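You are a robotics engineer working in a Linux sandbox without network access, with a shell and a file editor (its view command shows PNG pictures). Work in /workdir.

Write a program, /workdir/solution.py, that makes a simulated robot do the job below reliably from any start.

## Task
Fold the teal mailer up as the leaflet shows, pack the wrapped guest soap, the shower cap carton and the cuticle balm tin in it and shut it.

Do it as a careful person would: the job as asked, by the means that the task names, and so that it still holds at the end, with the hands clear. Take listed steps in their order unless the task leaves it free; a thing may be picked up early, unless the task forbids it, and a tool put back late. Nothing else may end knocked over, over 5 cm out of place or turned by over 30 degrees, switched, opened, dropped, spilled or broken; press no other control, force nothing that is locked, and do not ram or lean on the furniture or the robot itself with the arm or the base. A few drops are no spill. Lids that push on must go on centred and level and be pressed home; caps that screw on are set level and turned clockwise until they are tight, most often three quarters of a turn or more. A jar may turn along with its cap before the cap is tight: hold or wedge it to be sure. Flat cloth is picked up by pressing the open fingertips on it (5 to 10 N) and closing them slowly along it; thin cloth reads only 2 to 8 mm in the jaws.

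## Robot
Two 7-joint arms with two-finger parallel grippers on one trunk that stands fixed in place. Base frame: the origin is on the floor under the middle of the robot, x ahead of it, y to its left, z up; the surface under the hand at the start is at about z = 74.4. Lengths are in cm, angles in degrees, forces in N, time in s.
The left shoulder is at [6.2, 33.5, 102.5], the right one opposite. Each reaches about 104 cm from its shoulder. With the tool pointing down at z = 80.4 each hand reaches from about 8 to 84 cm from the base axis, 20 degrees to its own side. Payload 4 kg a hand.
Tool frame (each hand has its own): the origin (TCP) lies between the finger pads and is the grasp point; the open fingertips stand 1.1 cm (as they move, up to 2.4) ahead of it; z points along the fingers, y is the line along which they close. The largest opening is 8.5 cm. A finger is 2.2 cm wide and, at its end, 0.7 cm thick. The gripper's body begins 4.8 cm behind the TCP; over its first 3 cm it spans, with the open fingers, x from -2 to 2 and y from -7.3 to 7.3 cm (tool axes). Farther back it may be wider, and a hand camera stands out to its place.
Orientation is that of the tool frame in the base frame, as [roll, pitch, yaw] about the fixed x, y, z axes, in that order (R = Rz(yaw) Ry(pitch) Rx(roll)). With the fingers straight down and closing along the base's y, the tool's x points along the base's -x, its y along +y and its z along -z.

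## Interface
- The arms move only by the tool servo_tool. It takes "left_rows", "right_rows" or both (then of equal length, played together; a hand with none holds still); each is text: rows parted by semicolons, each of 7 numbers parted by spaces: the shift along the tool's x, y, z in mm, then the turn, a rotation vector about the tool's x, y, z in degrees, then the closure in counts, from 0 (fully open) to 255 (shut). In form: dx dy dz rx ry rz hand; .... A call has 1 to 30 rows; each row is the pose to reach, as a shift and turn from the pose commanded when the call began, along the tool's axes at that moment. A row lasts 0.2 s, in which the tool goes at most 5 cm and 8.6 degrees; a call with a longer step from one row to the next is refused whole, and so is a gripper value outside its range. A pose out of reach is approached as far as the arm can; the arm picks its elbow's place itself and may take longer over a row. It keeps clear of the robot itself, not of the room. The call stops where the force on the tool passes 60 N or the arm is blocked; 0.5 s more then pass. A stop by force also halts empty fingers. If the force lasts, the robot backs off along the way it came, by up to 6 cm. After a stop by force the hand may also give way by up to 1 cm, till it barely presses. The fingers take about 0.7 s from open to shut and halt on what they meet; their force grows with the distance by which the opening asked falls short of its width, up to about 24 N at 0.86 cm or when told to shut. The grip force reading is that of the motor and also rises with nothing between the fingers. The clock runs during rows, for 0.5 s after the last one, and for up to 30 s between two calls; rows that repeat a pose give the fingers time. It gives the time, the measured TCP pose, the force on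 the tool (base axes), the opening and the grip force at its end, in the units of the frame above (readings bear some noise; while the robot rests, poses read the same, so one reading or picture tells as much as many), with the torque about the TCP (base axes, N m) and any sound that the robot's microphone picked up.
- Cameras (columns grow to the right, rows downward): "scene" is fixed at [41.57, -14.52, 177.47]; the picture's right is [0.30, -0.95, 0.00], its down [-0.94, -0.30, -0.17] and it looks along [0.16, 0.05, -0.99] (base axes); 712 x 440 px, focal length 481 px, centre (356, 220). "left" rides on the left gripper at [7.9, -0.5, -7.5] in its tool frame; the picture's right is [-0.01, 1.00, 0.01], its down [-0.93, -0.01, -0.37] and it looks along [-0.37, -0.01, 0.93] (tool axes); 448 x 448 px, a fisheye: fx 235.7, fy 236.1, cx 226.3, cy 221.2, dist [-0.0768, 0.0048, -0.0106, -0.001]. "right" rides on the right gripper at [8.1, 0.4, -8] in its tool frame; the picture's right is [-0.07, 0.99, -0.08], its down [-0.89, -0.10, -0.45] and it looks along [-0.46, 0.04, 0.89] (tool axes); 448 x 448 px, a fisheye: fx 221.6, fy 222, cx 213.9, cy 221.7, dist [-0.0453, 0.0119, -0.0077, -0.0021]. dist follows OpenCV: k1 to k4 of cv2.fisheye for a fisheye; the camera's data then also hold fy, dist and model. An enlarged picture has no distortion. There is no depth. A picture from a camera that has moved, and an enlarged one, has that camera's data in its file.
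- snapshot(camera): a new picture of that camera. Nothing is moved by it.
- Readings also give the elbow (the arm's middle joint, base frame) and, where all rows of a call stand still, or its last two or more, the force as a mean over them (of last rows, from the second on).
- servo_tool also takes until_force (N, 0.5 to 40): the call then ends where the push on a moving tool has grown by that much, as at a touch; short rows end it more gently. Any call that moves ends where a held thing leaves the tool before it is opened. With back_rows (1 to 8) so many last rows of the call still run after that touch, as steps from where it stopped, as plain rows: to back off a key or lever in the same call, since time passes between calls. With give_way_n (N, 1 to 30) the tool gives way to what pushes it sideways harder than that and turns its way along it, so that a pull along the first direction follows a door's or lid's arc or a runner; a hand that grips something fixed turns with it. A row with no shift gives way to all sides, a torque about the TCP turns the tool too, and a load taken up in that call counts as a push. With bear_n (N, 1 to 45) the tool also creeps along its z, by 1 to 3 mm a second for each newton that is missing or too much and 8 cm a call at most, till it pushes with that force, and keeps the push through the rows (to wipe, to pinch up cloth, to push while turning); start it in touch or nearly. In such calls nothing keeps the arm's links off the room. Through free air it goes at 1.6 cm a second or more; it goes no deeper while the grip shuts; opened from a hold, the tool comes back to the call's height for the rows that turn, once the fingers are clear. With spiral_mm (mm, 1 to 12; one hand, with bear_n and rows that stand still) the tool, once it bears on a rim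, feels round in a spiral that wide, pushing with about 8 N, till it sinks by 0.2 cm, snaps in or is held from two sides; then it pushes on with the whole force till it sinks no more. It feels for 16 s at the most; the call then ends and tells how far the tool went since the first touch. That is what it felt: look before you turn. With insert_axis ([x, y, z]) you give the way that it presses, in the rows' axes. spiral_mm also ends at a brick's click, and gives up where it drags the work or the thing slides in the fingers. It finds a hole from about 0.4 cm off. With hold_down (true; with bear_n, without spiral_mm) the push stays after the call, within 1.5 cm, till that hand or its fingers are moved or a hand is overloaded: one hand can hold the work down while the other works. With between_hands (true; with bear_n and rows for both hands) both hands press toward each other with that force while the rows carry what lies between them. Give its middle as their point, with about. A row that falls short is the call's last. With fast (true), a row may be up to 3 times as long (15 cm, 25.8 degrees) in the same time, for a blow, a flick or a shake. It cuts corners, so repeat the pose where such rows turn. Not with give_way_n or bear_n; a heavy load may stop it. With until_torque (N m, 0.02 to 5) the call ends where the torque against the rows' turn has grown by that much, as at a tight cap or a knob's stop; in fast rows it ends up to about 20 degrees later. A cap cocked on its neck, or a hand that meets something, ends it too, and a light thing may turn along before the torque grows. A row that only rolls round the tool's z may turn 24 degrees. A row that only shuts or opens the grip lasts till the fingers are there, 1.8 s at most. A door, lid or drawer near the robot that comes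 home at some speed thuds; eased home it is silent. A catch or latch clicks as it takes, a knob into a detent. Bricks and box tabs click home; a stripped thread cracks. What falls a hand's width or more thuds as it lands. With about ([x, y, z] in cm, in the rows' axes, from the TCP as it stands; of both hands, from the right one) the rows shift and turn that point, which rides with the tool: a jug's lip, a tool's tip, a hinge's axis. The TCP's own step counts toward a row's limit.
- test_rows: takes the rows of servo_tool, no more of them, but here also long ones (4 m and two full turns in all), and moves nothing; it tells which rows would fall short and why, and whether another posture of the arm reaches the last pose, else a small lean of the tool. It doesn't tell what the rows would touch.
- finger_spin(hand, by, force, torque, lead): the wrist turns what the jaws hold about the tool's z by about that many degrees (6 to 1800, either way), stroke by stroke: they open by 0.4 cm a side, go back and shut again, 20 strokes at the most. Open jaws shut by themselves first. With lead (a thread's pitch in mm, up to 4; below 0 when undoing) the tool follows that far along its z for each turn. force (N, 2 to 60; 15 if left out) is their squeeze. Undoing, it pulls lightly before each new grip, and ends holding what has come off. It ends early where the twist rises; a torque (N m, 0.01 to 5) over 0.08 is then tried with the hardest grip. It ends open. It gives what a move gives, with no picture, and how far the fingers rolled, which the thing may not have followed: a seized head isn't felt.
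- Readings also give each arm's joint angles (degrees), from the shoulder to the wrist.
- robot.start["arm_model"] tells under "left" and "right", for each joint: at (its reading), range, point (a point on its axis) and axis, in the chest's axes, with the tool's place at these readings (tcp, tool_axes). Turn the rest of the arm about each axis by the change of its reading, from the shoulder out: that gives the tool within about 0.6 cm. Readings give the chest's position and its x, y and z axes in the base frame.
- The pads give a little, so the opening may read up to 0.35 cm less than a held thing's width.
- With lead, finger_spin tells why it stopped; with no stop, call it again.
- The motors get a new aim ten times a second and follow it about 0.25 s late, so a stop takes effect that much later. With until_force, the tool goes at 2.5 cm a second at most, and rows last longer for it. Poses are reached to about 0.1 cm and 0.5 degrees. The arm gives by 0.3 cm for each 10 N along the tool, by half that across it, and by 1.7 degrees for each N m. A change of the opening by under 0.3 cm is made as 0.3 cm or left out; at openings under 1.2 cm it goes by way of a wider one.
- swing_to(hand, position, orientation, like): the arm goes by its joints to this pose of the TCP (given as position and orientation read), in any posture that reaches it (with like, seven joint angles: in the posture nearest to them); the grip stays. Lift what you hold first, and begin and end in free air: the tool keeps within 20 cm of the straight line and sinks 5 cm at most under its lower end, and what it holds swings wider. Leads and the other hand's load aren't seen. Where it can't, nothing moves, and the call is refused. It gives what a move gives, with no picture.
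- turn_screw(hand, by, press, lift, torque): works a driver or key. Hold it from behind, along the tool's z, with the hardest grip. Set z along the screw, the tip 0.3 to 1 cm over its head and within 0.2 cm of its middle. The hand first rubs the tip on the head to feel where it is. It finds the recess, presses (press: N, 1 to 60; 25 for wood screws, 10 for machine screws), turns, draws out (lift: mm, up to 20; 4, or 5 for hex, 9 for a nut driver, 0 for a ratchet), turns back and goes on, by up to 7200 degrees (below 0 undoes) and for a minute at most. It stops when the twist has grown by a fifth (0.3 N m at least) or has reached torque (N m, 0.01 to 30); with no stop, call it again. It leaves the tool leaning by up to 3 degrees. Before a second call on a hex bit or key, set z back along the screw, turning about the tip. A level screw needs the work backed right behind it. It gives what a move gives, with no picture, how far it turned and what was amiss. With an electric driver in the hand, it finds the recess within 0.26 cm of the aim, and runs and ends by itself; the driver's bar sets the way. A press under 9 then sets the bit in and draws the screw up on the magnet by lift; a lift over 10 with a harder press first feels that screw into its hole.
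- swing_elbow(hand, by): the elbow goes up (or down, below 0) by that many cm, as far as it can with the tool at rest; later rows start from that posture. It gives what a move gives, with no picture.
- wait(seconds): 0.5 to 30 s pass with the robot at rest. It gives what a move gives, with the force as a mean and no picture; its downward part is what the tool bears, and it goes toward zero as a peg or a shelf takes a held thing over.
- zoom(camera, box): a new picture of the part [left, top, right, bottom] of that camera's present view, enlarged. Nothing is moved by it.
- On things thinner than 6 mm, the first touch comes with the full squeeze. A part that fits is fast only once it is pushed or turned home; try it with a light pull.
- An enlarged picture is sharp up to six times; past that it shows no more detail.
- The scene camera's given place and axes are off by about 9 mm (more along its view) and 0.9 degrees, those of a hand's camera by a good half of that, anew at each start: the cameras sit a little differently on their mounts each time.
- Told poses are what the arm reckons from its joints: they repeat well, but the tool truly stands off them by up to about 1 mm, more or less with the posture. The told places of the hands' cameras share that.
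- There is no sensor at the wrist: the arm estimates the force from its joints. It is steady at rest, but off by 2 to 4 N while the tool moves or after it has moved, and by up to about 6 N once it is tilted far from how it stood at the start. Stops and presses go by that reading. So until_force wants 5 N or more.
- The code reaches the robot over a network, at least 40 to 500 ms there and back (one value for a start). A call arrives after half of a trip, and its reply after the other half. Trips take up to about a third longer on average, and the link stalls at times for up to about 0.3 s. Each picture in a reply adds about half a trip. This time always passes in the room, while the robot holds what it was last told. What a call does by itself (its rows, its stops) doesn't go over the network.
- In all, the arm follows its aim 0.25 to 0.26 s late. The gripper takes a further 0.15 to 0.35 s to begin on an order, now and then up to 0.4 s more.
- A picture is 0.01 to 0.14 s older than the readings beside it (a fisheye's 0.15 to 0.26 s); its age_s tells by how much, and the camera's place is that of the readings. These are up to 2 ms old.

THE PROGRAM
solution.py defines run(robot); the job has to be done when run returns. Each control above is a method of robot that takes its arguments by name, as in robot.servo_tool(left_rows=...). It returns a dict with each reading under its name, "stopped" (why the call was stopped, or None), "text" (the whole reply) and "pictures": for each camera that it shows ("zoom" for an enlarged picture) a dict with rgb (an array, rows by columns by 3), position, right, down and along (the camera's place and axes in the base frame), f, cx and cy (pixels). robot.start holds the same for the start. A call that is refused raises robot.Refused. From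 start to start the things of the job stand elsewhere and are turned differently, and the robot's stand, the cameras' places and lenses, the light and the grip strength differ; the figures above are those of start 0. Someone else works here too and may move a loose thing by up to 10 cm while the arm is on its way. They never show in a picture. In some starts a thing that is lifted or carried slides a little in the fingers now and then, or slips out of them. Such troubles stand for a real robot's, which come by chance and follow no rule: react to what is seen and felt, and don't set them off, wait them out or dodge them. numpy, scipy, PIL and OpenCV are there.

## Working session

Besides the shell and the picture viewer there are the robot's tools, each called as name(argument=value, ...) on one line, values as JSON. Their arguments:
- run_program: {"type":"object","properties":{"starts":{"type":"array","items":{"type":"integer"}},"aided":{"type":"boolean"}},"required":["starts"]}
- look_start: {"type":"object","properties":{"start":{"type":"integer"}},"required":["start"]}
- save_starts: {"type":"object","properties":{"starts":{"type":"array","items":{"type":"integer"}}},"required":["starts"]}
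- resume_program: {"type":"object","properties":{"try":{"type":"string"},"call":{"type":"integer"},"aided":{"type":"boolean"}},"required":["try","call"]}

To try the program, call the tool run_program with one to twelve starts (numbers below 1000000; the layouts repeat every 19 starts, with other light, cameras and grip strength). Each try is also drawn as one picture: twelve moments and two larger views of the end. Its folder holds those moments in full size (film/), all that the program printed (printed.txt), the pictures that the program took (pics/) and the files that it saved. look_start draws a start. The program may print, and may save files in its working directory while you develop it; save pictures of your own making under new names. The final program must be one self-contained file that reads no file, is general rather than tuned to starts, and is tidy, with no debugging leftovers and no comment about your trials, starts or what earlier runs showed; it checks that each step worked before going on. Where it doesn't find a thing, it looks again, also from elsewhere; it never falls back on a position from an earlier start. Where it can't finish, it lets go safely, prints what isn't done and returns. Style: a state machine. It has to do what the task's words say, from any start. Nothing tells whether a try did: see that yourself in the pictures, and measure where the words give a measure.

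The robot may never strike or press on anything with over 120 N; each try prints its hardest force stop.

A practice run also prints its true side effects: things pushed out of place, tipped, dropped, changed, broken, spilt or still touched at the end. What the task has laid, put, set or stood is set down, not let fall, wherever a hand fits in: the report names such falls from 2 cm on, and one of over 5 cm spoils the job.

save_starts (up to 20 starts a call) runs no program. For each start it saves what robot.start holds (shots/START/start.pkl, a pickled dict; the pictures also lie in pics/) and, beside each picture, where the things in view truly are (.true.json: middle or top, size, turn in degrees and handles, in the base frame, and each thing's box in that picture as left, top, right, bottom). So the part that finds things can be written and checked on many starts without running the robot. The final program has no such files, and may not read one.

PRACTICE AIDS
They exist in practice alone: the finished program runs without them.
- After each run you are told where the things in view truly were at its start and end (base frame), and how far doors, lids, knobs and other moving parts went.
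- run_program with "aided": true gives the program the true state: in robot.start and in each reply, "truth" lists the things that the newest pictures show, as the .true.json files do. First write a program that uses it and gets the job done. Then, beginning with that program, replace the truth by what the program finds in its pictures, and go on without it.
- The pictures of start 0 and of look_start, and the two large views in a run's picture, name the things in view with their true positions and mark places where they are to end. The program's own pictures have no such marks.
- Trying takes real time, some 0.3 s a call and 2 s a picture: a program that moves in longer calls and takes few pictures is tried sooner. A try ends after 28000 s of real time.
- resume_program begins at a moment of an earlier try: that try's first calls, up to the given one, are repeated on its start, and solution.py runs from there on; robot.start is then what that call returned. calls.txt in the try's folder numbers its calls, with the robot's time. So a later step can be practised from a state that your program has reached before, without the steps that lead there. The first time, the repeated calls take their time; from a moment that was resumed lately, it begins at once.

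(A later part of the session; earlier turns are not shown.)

```bash
cd /workdir && cat src/60_items.py src/70_lid.py src/90_job.py
```

```text
# ----------------------------------------------------------------- the items

GRIP_HEIGHT, CARRY_HEIGHT = 0.45, 2.6


def hand_for(point):
    return 'left' if point[1] > 0 else 'right'


def reaching(hand, tip, heading, width):
    """Fingers down at that spot, leaning no more than the arm's reach asks for."""
    toward = bearing(SHOULDER[hand] - tip)
    for lean in sorted(range(-30, 46, 3), key=abs):
        pose = Pose(tip, attitude(heading, lean, toward), width)
        if pose.in_reach(hand):
            return pose
    raise Setback('an item lies out of reach')


def choose_grip(hand, item, place, obstacles):
    """The heading and opening that keep the fingers clear of other things and the wrist off its stop."""
    def cost(grip):
        heading, width = grip
        fingers = [place.origin + compass(heading + turn) * (width / 2 + 1.3) for turn in (-90, 90)]
        room = min([norm((finger - middle)[:2]) - radius for finger in fingers for middle, radius in obstacles] + [1.5])
        twist = wrap(heading - bearing(place.origin - SHOULDER[hand]) + 25 * OUTWARD[hand])
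        return abs(twist) / 60 + 5 * (abs(twist) > 125) + (width > item.width) * 3 - 2 * room

    if item.length == item.width:
        return min([(heading, item.width) for heading in range(0, 360, 15)], key=cost)
    return min([(place.yaw + 90 * k, item.length if k % 2 else item.width) for k in range(4)], key=cost)


def pick(arms, eyes, item, place, obstacles):
    """Looks from close by till the item is where it was last seen, then lifts it. Gives hand and heading."""
    hand, steady = hand_for(place.origin), False
    for attempt in range(7):
        heading, width = choose_grip(hand, item, place, obstacles)
        opening = min(width + 2.2, WIDE_OPEN)
        over = place.origin + (Z * 2.5 - compass(heading) * 4 if steady else Z * (9 + attempt) - compass(heading + 50 * attempt) * 6)
        arms.move(hand, reaching(hand, over, heading, WIDE_OPEN))
        x, y, z = place.origin
        found = find_item(eyes.look(hand), item, grid(z, 0.2, (x - 17, x + 17), (y - 17, y + 17)), 0.2)
        dbg_item(item, found)  #D
        was_steady, steady = steady, found is not None
        if found is not None:
            moved, place = norm(found.origin - place.origin), found
            if was_steady and moved < 1.2:
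                break
    else:
        raise Setback('the %s is not to be found from close by' % item.name)
    heading = heading if item.length == item.width else wrap(place.yaw, heading, 90)
    grip = reaching(hand, place.origin - Z * ITEM_HEIGHT, heading, opening)
    grip = grip.raised(max(GRIP_HEIGHT, grip.resting(Z).tip[2] - grip.tip[2] + 0.1))
    arms.move(hand, grip.raised(3.5), grip.raised(2.5))
    if arms.move(hand, grip, step=0.5, until_force=9):
        raise Setback('a finger came down on something beside the %s' % item.name)
    grip = grip.opened(width - 1.1)
    arms.move(hand, grip.opened(width + 1), grip.opened(width), *[grip] * 5)
    dbg(JOB, 'gripped')  #D
    arms.move(hand, grip.raised(CARRY_HEIGHT), step=1, carrying=True)
    check_load(arms, hand)
    return hand, heading


def check_load(arms, hand):
    if arms.width(hand) < arms.aim[hand].width + 0.25:
        raise Setback('the hand has come away empty')


def set_down(arms, hand, pose):
    """Lowers what the hand holds till it lies, and opens the fingers a little."""
    check_load(arms, hand)
    arms.move(hand, pose, step=0.5, until_force=8, carrying=True)
    arms.move(hand, *[arms.aim[hand].opened(min(arms.width(hand) + 1.3, WIDE_OPEN))] * 4)


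def put_aside(arms, hand, heading, spot):
    pose = reaching(hand, spot, heading, arms.aim[hand].width)
    sag = 3 * norm(pose.axes[2, :2] - arms.aim[hand].axes[2, :2])
    pose = pose.raised(arms.aim[hand].tip[2] - CARRY_HEIGHT - spot[2] + sag)
    arms.move(hand, pose.raised(CARRY_HEIGHT), step=3, carrying=True)
    set_down(arms, hand, pose)
    arms.move(hand, arms.aim[hand].backed(8))


def put_in_box(arms, hand, box, across):
    """Sets the item down near the middle of the box, the only place where the open hand fits in."""
    side, held = -OUTWARD[hand], arms.aim[hand]
    height = held.tip[2] - CARRY_HEIGHT - box.origin[2] + CARD + 3 * norm(held.axes[2, :2])

    def pose(u, v, z, heading=175):
        return box.mirrored(side).pose((u, v, z), heading + 90, width=held.width)

    arms.move(hand, pose(25, -4, height + CARRY_HEIGHT, 135), pose(16, -2, 8.5, 160), pose(across * side, -0.6, 8.5),
              pose(across * side, -0.6, 4.5), step=3, carrying=True)
    set_down(arms, hand, pose(across * side, -0.6, height))
    dbg(JOB, 'set down', box)  #D
    arms.move(hand, arms.aim[hand].raised(2.6))


def push_along(arms, hand, box, item, start):
    """Shut fingers push an item from there toward its end of the box."""
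    way, axes = np.sign(item.slot), arms.aim[hand].axes
    behind, end = start - way * (arms.aim[hand].width / 2 + 1.1), item.slot - way * (item.width / 2 + 0.65)
    arms.move(hand, *[Pose(box.point(behind, -0.6, 3.4), axes)] * 5)
    if not arms.move(hand, Pose(box.point(behind, -0.6, 0.7), axes), step=0.5, until_force=8):
        arms.move(hand, Pose(box.point(end, -0.6, 0.7), axes), step=0.6)
    arms.move(hand, Pose(box.point(0, -0.6, 4), axes), step=1.5)
    dbg(JOB, 'pushed', box)  #D


def intrusion(points, table, box):
    """How far points lie within the room that the blank and the hands need for the folding."""
    points, work = np.asarray(points)[..., :2], work_place(table, SIDES_AHEAD)
    stops = [frame.point(0, 4, 0)[:2] for frame in (box, edge_place(table)[0], work_place(table, BACK_AHEAD))]
    track = np.vstack([np.linspace(a, b, 8) for a, b in zip(stops, stops[1:])])
    swept = 28.5 - np.linalg.norm(points[..., None, :] - track, axis=-1).min(-1)
    beside = np.minimum(42 - np.abs(points[..., 1]), 10 - np.abs(points[..., 0] - work.origin[0] + 4))
    return np.maximum(np.maximum(swept, beside), 0)


def spot_aside(views, table, box, place, others):
    """The nearest bare place on the table that is out of the way, or None."""
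    hand, points = hand_for(place.origin), grid(table.origin[2], 1.0)

    def distance(point):
        return np.linalg.norm((points - point)[..., :2], axis=2)

    bare = (seen_as(views, 'table', points) + seen_as(views, 'teal', points) > 0.5) | (distance(place.origin) < 5.5)
    room = np.min([distance_inside(closed(np.uint8(bare)))] + [distance(other) - 4 for other in others], axis=0)
    depth = table.local(points)[..., 0]
    cost = distance(place.origin) + 5 * np.maximum(8 - room, 0) + 8 * intrusion(points - Y * 1.5 * OUTWARD[hand], table, box)
    cost[(room < 4) | (depth < 8) | (depth > 32) | (np.abs(distance(SHOULDER[hand]) - 48) > 18)
         | (np.abs(points[..., 1] * OUTWARD[hand] - 35) > 20)] = np.inf
    return points.reshape(-1, 3)[cost.argmin()] if np.isfinite(cost.min()) else None


# ------------------------------------------------------------------- the lid

def on_lid(frame, tip, posture, lid, tuck=0.0, wing=0.0):
    """A pose that is given from the hinge of the upright lid, carried along as its creases fold."""
    hinge = vec(0, 6.3, 5.9)
    axis = frame.direction(frame.side, 0, 0)
    pose = frame.pose(hinge + tip, *posture).turned(-Z * wing * frame.side, frame.point(*hinge + X * 8.75))
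    return pose.turned(axis * tuck, frame.point(*hinge + Z * 10.97)).turned(axis * lid, frame.point(*hinge))


def fold_wings(arms, box):
    """Each hand takes a wing and turns it in, and together they lower the wings into the box."""
    def both(stages):
        arms.together({hand: [on_lid(box.mirrored(-OUTWARD[hand]), (11.7, 0, 7.1 + up), (180, 0, 0, width), lid, wing=wing)
                              for width, up, wing, lid in stages] for hand in HANDS})

    arms.park(*HANDS, posture=ELBOW_WIDE)
    both([(5, 9, 0, -2), (5, 0, 0, -3), (2.5, 0, 0, -3)] + [(0, 0, 0, -3)] * 4)
    dbg(JOB, 'wings taken', box, pic=True)  #D
    if not all(map(arms.holds, HANDS)):
        raise Setback('the fingers missed a wing')
    both([(0, 0, wing, 0) for wing in range(0, 99, 7)] + [(0, 0, 98, lid) for lid in range(3, 46, 7)])
    dbg(JOB, 'wings in', box, pic=True, joints=True)  #D


def leave_wing(arms, box, hand):
    pose, outward = arms.aim[hand].opened(1.5), box.direction(-OUTWARD[hand], 0, 0)
    arms.move(hand, *[pose] * 4, pose.backed(3.5), pose.backed(3.5).shifted(outward * 3), pose.shifted(outward * 8))
    dbg(JOB, 'released', box)  #D
    arms.park(hand, posture=ELBOW_UP)


def crease_tuck(arms, box, hand):
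    holder, frame = OTHER[hand], box.mirrored(-OUTWARD[hand])

    def grip(lid, tuck=0, width=0.0):
        return on_lid(frame, (5.6, 0, 13.6), (0, 80, 0, width), lid, tuck)

    leave_wing(arms, box, hand)
    arms.move(hand, frame.pose((20, -5, 20), 20, 40, 0, 3), grip(45, 0, 3).backed(7), grip(45, 0, 3), *[grip(45)] * 5)
    dbg(JOB, 'tuck taken', box, pic=True)  #D
    if not arms.holds(hand):
        raise Setback('the fingers missed the tuck flap')
    leave_wing(arms, box, holder)
    rim = box.mirrored(-OUTWARD[holder]).pose((10.1, 0, 5.85), 180, 18, 0, 5)
    arms.press({holder: [rim.shifted(frame.direction(-8, 0, 5)), rim]}, 12)
    dbg(JOB, 'rim', box)  #D
    arms.move(hand, grip(54), grip(62), *[grip(lid, (70 - lid) * 1.7) for lid in range(70, 41, -4)], *[grip(42, tuck) for tuck in range(55, 96, 8)])
    dbg(JOB, 'tuck bent', box, pic=True, joints=True)  #D
    arms.move(hand, grip(44, 75), grip(46, 60), grip(48, 44), *[grip(48, 44, 2.5)] * 4, grip(48, 44, 2.5).backed(6))
    dbg(JOB, 'tuck free', box, pic=True)  #D
    arms.park(hand, posture=ELBOW_UP)


def tuck_in(arms, box, hand):
    """One finger bends the tuck flap under while the other lowers the lid."""
    holder, frame = OTHER[hand], box.mirrored(-OUTWARD[hand])

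    def astride(lid, tuck):
        flap = frame.local(on_lid(frame, (2.5, 0.1, 14.3), [0], lid, tuck).tip)
        span = frame.local(on_lid(frame, (2.5, 0.4, 6.3), [0], lid).tip) - flap
        lean = max(0, bearing(span[1:]))
        return frame.pose(flap + vec(0, cos(lean), sin(lean)) * norm(span) / 2, 0, lean, -90, norm(span))

    arms.move(hand, astride(46, 44).shifted(frame.direction(12, 0, 5)), astride(46, 44).raised(4), astride(46, 44).raised(1))
    arms.move(hand, *[astride(46 + (tuck - 44) / 11, tuck) for tuck in range(44, 121, 4)], step=0.5)
    dbg(JOB, 'tuck under', box, pic=True)  #D
    arms.move(hand, *[astride(lid, min(120, 188 - lid)) for lid in range(54, 71, 2)], step=0.5)
    dbg(JOB, 'tuck in', box, pic=True, joints=True)  #D

    def pressing(lid, lean, width):
        top = frame.local(on_lid(frame, (2.5, 0.3, 6.3), [0], lid).tip)
        return frame.pose(top - vec(0, cos(lean), sin(lean)) * width / 2, 0, lean, -90, width)

    arms.move(hand, pressing(73, 28, 4.9), pressing(76, 15, 5.2), pressing(79, 0, 5.8), step=0.5)
    dbg(JOB, 'half', box, pic=True)  #D
    arms.move(hand, pressing(81, -12, 6), pressing(86, -14, 6), pressing(92, -14, 6), step=0.5)
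    dbg(JOB, 'pressed', box, pic=True)  #D
    arms.move(holder, *arms.letting_go(holder), arms.aim[holder].shifted(frame.direction(-10, 0, 8)))
    arms.move(hand, arms.aim[hand].raised(8))
    dbg(JOB, 'shut', box, pic=True)  #D


# --------------------------------------------------------- the state machine

BACK_AHEAD, SIDES_AHEAD, LID_AHEAD = 45, 51, 57


class Job:
    """Each state does one step, checks it and returns the next state. A setback repeats the state."""

    SETBACKS_PER_STATE, MOST_STEPS = 4, 70

    def __init__(self, robot):
        self.robot, self.arms, self.eyes = robot, Arms(robot), Eyes(robot)
        self.table = self.box = self.holder = None
        self.shape, self.packed, self.shifted = {}, [], Counter()

    def run(self):
        state, setbacks = self.survey, Counter()
        for _ in range(self.MOST_STEPS):
            dbg_state(self, state.__name__)  #D
            try:
                state = state()
            except (Setback, self.robot.Refused) as setback:
                print('%s: %s' % (state.__name__, setback))
                dbg(self, 'SETBACK %s' % setback, pic=True, joints=True)  #D
                setbacks[state.__name__] += 1
                self.back_off(self.free_hands())
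                if setbacks[state.__name__] == self.SETBACKS_PER_STATE:
                    break
            if state is None:
                print('The mailer is folded, packed and shut.')
                return
        self.back_off(HANDS)
        print('Not done: %s.' % ', '.join(self.left_to_do()))

    def left_to_do(self):
        folded = all(side + ' inner' in self.shape for side in HANDS)
        return ['folding the mailer up'] * (not folded) \
            + ['packing the ' + item.name for item in ITEMS if item not in self.packed] + ['shutting the mailer']

    # What the states share

    def free_hands(self):
        return [hand for hand in HANDS if hand != self.holder]

    def back_off(self, hands):
        """These hands set down or let go what they have, draw back along their fingers and park."""
        arms = self.arms
        for hand in hands:
            arms.preload.pop(hand, None)
            with suppress(Setback, self.robot.Refused):
                pose = arms.aim[hand]
                if 2 < pose.width < arms.width(hand) - 0.25:
                    set_down(arms, hand, pose.raised(self.eyes.height + GRIP_HEIGHT - pose.tip[2]))
            with suppress(Setback, self.robot.Refused):
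                pose = arms.aim[hand].opened(2.5) if arms.holds(hand) else arms.aim[hand]
                if pose.tip[2] < self.eyes.height + 20:
                    arms.move(hand, *[pose] * 4, pose.backed(6).raised(1), pose.backed(6).raised(8))
        with suppress(Setback, self.robot.Refused):
            arms.park(*hands)

    def observe(self, *creases):
        """Parks the free hands and brings the mailer's place and these creases' angles up to date."""
        self.arms.park(*self.free_hands())
        views = self.eyes.look('scene', *self.free_hands())
        for crease in creases:
            self.shape[crease] = likeliest_angle(views, self.box, self.shape, crease, range(0, 121, 10))
        box, shape = fit_mailer(views, self.box, self.shape, creases)
        if match(views, box, shape) < 0.65 or not is_at(box, self.box, 1, 3):
            found = search_mailer(views, self.box, self.shape, 14, 40, creases=creases)
            box, shape = max((box, shape), fit_mailer(views, *found, creases), key=lambda fit: match(views, *fit))
        dbg_fit(self, views, box, shape, creases)  #D
        if match(views, box, shape) < 0.3:
            raise Setback('the mailer is not to be made out')
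        self.box, self.shape = box, shape
        return views

    def find_items(self, views, items):
        """Where these items lie on the table. For one that doesn't show, the hands look from farther out."""
        points, places = grid(self.eyes.height + ITEM_HEIGHT, 0.4), {}
        for ahead, across in ((None, None), (50, 42), (38, 24), (56, 20)):
            if ahead:
                self.arms.together({hand: [Pose((ahead, across * OUTWARD[hand], SURFACE + 28), attitude(0), WIDE_OPEN)]
                                    for hand in HANDS})
                views = self.eyes.look('scene', *HANDS)
                self.arms.park(*HANDS)
            for item in items:
                places[item] = places.get(item) or find_item(views, item, points, 0.4)
                dbg_item(item, places[item])  #D
            if all(places.values()):
                break
        return {item: place for item, place in places.items() if place}

    def take_over(self, hand):
        """This hand takes the front wall, and the one that held it lets go."""
        take_wall(self.arms, self.box, hand, self.shape['front'])
        if self.holder:
            leave_wall(self.arms, self.holder)
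            self.arms.park(self.holder)
        self.holder = hand

    def drag(self, ahead, wall):
        """The holder draws the mailer to a work place and sets the front wall to that angle."""
        self.box, self.shape['front'] = work_place(self.table, ahead), wall
        grip = wall_grip(self.box, self.holder, wall)
        self.arms.move(self.holder, grip.raised(0.15), grip, step=2.5)
        self.check_hold()

    def check_hold(self):
        if not self.arms.holds(self.holder):
            self.holder = None
            raise Setback('the front wall has slipped out of the fingers')

    # The states

    def survey(self):
        """Finds the blank and the table, feels the table's height and calibrates the cameras on the blank."""
        arms, eyes = self.arms, self.eyes
        arms.park(*HANDS)
        views = eyes.look('scene', *HANDS)
        box, _ = search_mailer(views, Frame((54, 0, SURFACE), 0), {}, 36, 180, free_height=True)
        x, y = np.clip(box.point(0, 6, 0)[:2], (44, -18), (54, 18)) if match(views, box, {}) > 0.25 else (50, 0)
        for heading, across in ((-90, 21), (45, 15)):
            arms.together({hand: [Pose((x, y + across * OUTWARD[hand], SURFACE + 27), attitude(heading * OUTWARD[hand]))]
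                           for hand in HANDS})
            views += eyes.look(*HANDS)
        arms.empty = {hand: arms.width(hand) for hand in HANDS}
        box, _ = search_mailer(views, Frame((54, 0, SURFACE), 0), {}, 36, 180, free_height=True)
        box, _ = fit_mailer(views, box, {}, free_height=True, mounts=eyes.mounts, widths=(2, 0.8, 0.3))
        log('seen T', box.origin, match(views, box, {}), arms.empty)  #D
        if match(views, box, {}) < 0.5:
            raise Setback('the flat mailer is not in sight')
        table = find_table(views, box.origin[2])
        spot = min((box.point(u, v, CARD) for u, v in PRESS_SPOTS if abs(u) < 8), key=lambda p: norm(p - table.point(17, y, 0)))
        hand = hand_for(spot)
        arms.park(OTHER[hand])
        touch = Pose(spot, attitude(0))
        arms.move(hand, touch.raised(2.5))
        if not arms.move(hand, touch.raised(-2.5), step=0.2, until_force=7):
            raise Setback('the fingers did not meet the table')
        arms.move(hand, arms.aim[hand].raised(0.6))
        arms.settle({hand: arms.aim[hand].raised(-0.6)}, 8)
        eyes.height = arms.measured(hand).tip[2] - CARD
        arms.move(hand, *arms.letting_go(hand, 8))
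        self.box, _ = fit_mailer(views, Frame((*box.origin[:2], eyes.height), box.yaw), {},
                                 mounts=eyes.mounts, widths=(2, 0.8, 0.3, 0.15))
        self.table = find_table(views, eyes.height)
        log('T %.2f' % eyes.height, self.table.origin, self.table.yaw, eyes.mounts)  #D
        dbg_fit(self, views, self.box, {}, ())  #D
        return self.make_room

    def make_room(self):
        """Puts aside one item that lies where the folding needs room, or that crowds another."""
        views = self.observe()
        places = self.find_items(views, ITEMS)
        for item, place in sorted(places.items(), key=lambda entry: -abs(entry[1].origin[1])):
            others = {other: there for other, there in places.items() if other != item}
            crowded = any(norm(there.origin - place.origin) < 8 for there in others.values())
            if self.shifted[item] < 3 and (crowded or intrusion(place.origin, self.table, self.box) > 0.5):
                spot = spot_aside(views, self.table, self.box, place, [there.origin for there in others.values()])
                log('aside', item.name, spot)  #D
                if spot is not None and norm((spot - place.origin)[:2]) > 2:
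                    self.shifted[item] += 1
                    put_aside(self.arms, *pick(self.arms, self.eyes, item, place, footprints(others)), spot)
                    return self.make_room
        return self.slide_to_edge

    def slide_to_edge(self):
        self.observe()
        goal, _ = edge_place(self.table)
        if is_at(self.box, goal, 1.5, 6):
            return self.raise_front_wall
        slide(self.arms, self.table, self.box, goal)
        self.arms.park(*HANDS)
        self.box, _ = search_mailer(self.eyes.look('scene', *HANDS), goal, self.shape, 30, 180)
        return self.slide_to_edge

    def raise_front_wall(self):
        goal, lifter = edge_place(self.table)
        lift_front_wall(self.arms, self.box, lifter)
        self.shape['front'] = 68
        self.observe('front')
        return self.raise_back_wall if self.shape['front'] > 45 else self.slide_to_edge

    def raise_back_wall(self):
        if not self.holder:
            self.take_over(edge_place(self.table)[1])
        self.drag(BACK_AHEAD, 70)
        crease_back_wall(self.arms, self.box, self.holder)
        self.check_hold()
        self.shape['back'] = 55
        self.drag(SIDES_AHEAD, 85)
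        self.observe('back')
        if self.shape['back'] < 30:
            raise Setback('the back wall has not stayed up')
        self.take_over(OTHER[self.holder])
        return self.turn_ears_in

    def turn_ears_in(self):
        hand = OTHER[self.holder]
        self.drag(SIDES_AHEAD, 90)
        fold_ears(self.arms, self.box, hand)
        self.check_hold()
        ears = on_side(hand, front_ear=88, back_ear=88)
        self.shape.update(ears)
        views = self.observe('back')
        if any(likeliest_angle(views, self.box, self.shape, ear, (0, 30, 60, 88)) < 60 for ear in ears):
            raise Setback('an ear has not stayed in')
        if self.holder + ' back ear' in self.shape:
            return self.roll_first_side
        self.take_over(hand)
        return self.turn_ears_in

    def roll_first_side(self):
        hand = OTHER[self.holder]
        first_side(self.arms, self.box, hand)
        self.shape.update(on_side(hand, **ROLLED), back=88)
        self.observe()
        return self.roll_second_side

    def roll_second_side(self):
        hand, self.holder = self.holder, OTHER[self.holder]
        second_side(self.arms, self.box, hand)
        self.shape = dict(OPEN_BOX)
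        self.arms.park(hand)
        return self.square_up

    def square_up(self):
        """Stands the open box where both hands reach its lid."""
        if not self.holder:
            self.observe()
            self.take_over(hand_for(self.box.origin))
        self.drag(LID_AHEAD, OPEN_BOX['front'])
        leave_wall(self.arms, self.holder)
        self.holder = None
        return self.pack

    def pack(self):
        """Packs one more item and looks into the box for what it holds."""
        missing = [item for item in ITEMS if item not in self.packed]
        if not missing:
            return self.fold_lid
        places = self.find_items(self.observe(), missing)
        if not places:
            raise Setback('the %s is nowhere to be seen' % missing[0].name)
        item = next(iter(places))
        place = places.pop(item)
        hand, _ = pick(self.arms, self.eyes, item, place, footprints(places))
        start = float(np.clip(item.slot, -2.6, 2.2))
        put_in_box(self.arms, hand, self.box, start)
        if item.slot != start:
            push_along(self.arms, hand, self.box, item, start)
        self.arms.move(hand, Pose(self.box.point(0, -0.6, 9), self.arms.aim[hand].axes, self.arms.aim[hand].width), Pose(self.box.point(0, 0, 14), self.arms.aim[hand].axes, 5))
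        views, (x, y, z) = self.eyes.look(hand), self.box.point(0, 0, CARD + ITEM_HEIGHT)
        found = find_item(views, item, grid(z, 0.2, (x - 9, x + 9), (y - 11, y + 11)), 0.2, in_box=True)
        dbg_item(item, found)  #D
        if not found:
            raise Setback('the %s does not show in the box' % item.name)
        self.packed.append(item)
        return self.pack

    def fold_lid(self):
        self.observe()
        if not is_at(self.box, work_place(self.table, LID_AHEAD), 1.5, 4):
            return self.square_up
        fold_wings(self.arms, self.box)
        crease_tuck(self.arms, self.box, 'right')
        tuck_in(self.arms, self.box, 'right')
        self.shape = dict(SHUT_BOX)
        self.observe('lid', 'tuck')
        return None


def footprints(places):
    """Circles that cover these items."""
    return [(place.point(end * (item.length - item.width) / 2, 0, 0), item.width * 0.62)
            for item, place in places.items() for end in (-1, 1)]


def run(robot):
    robot = dbg_begin(robot)  #D
    job = Job(robot)
    globals()['JOB'] = job  #D
    job.run()
```

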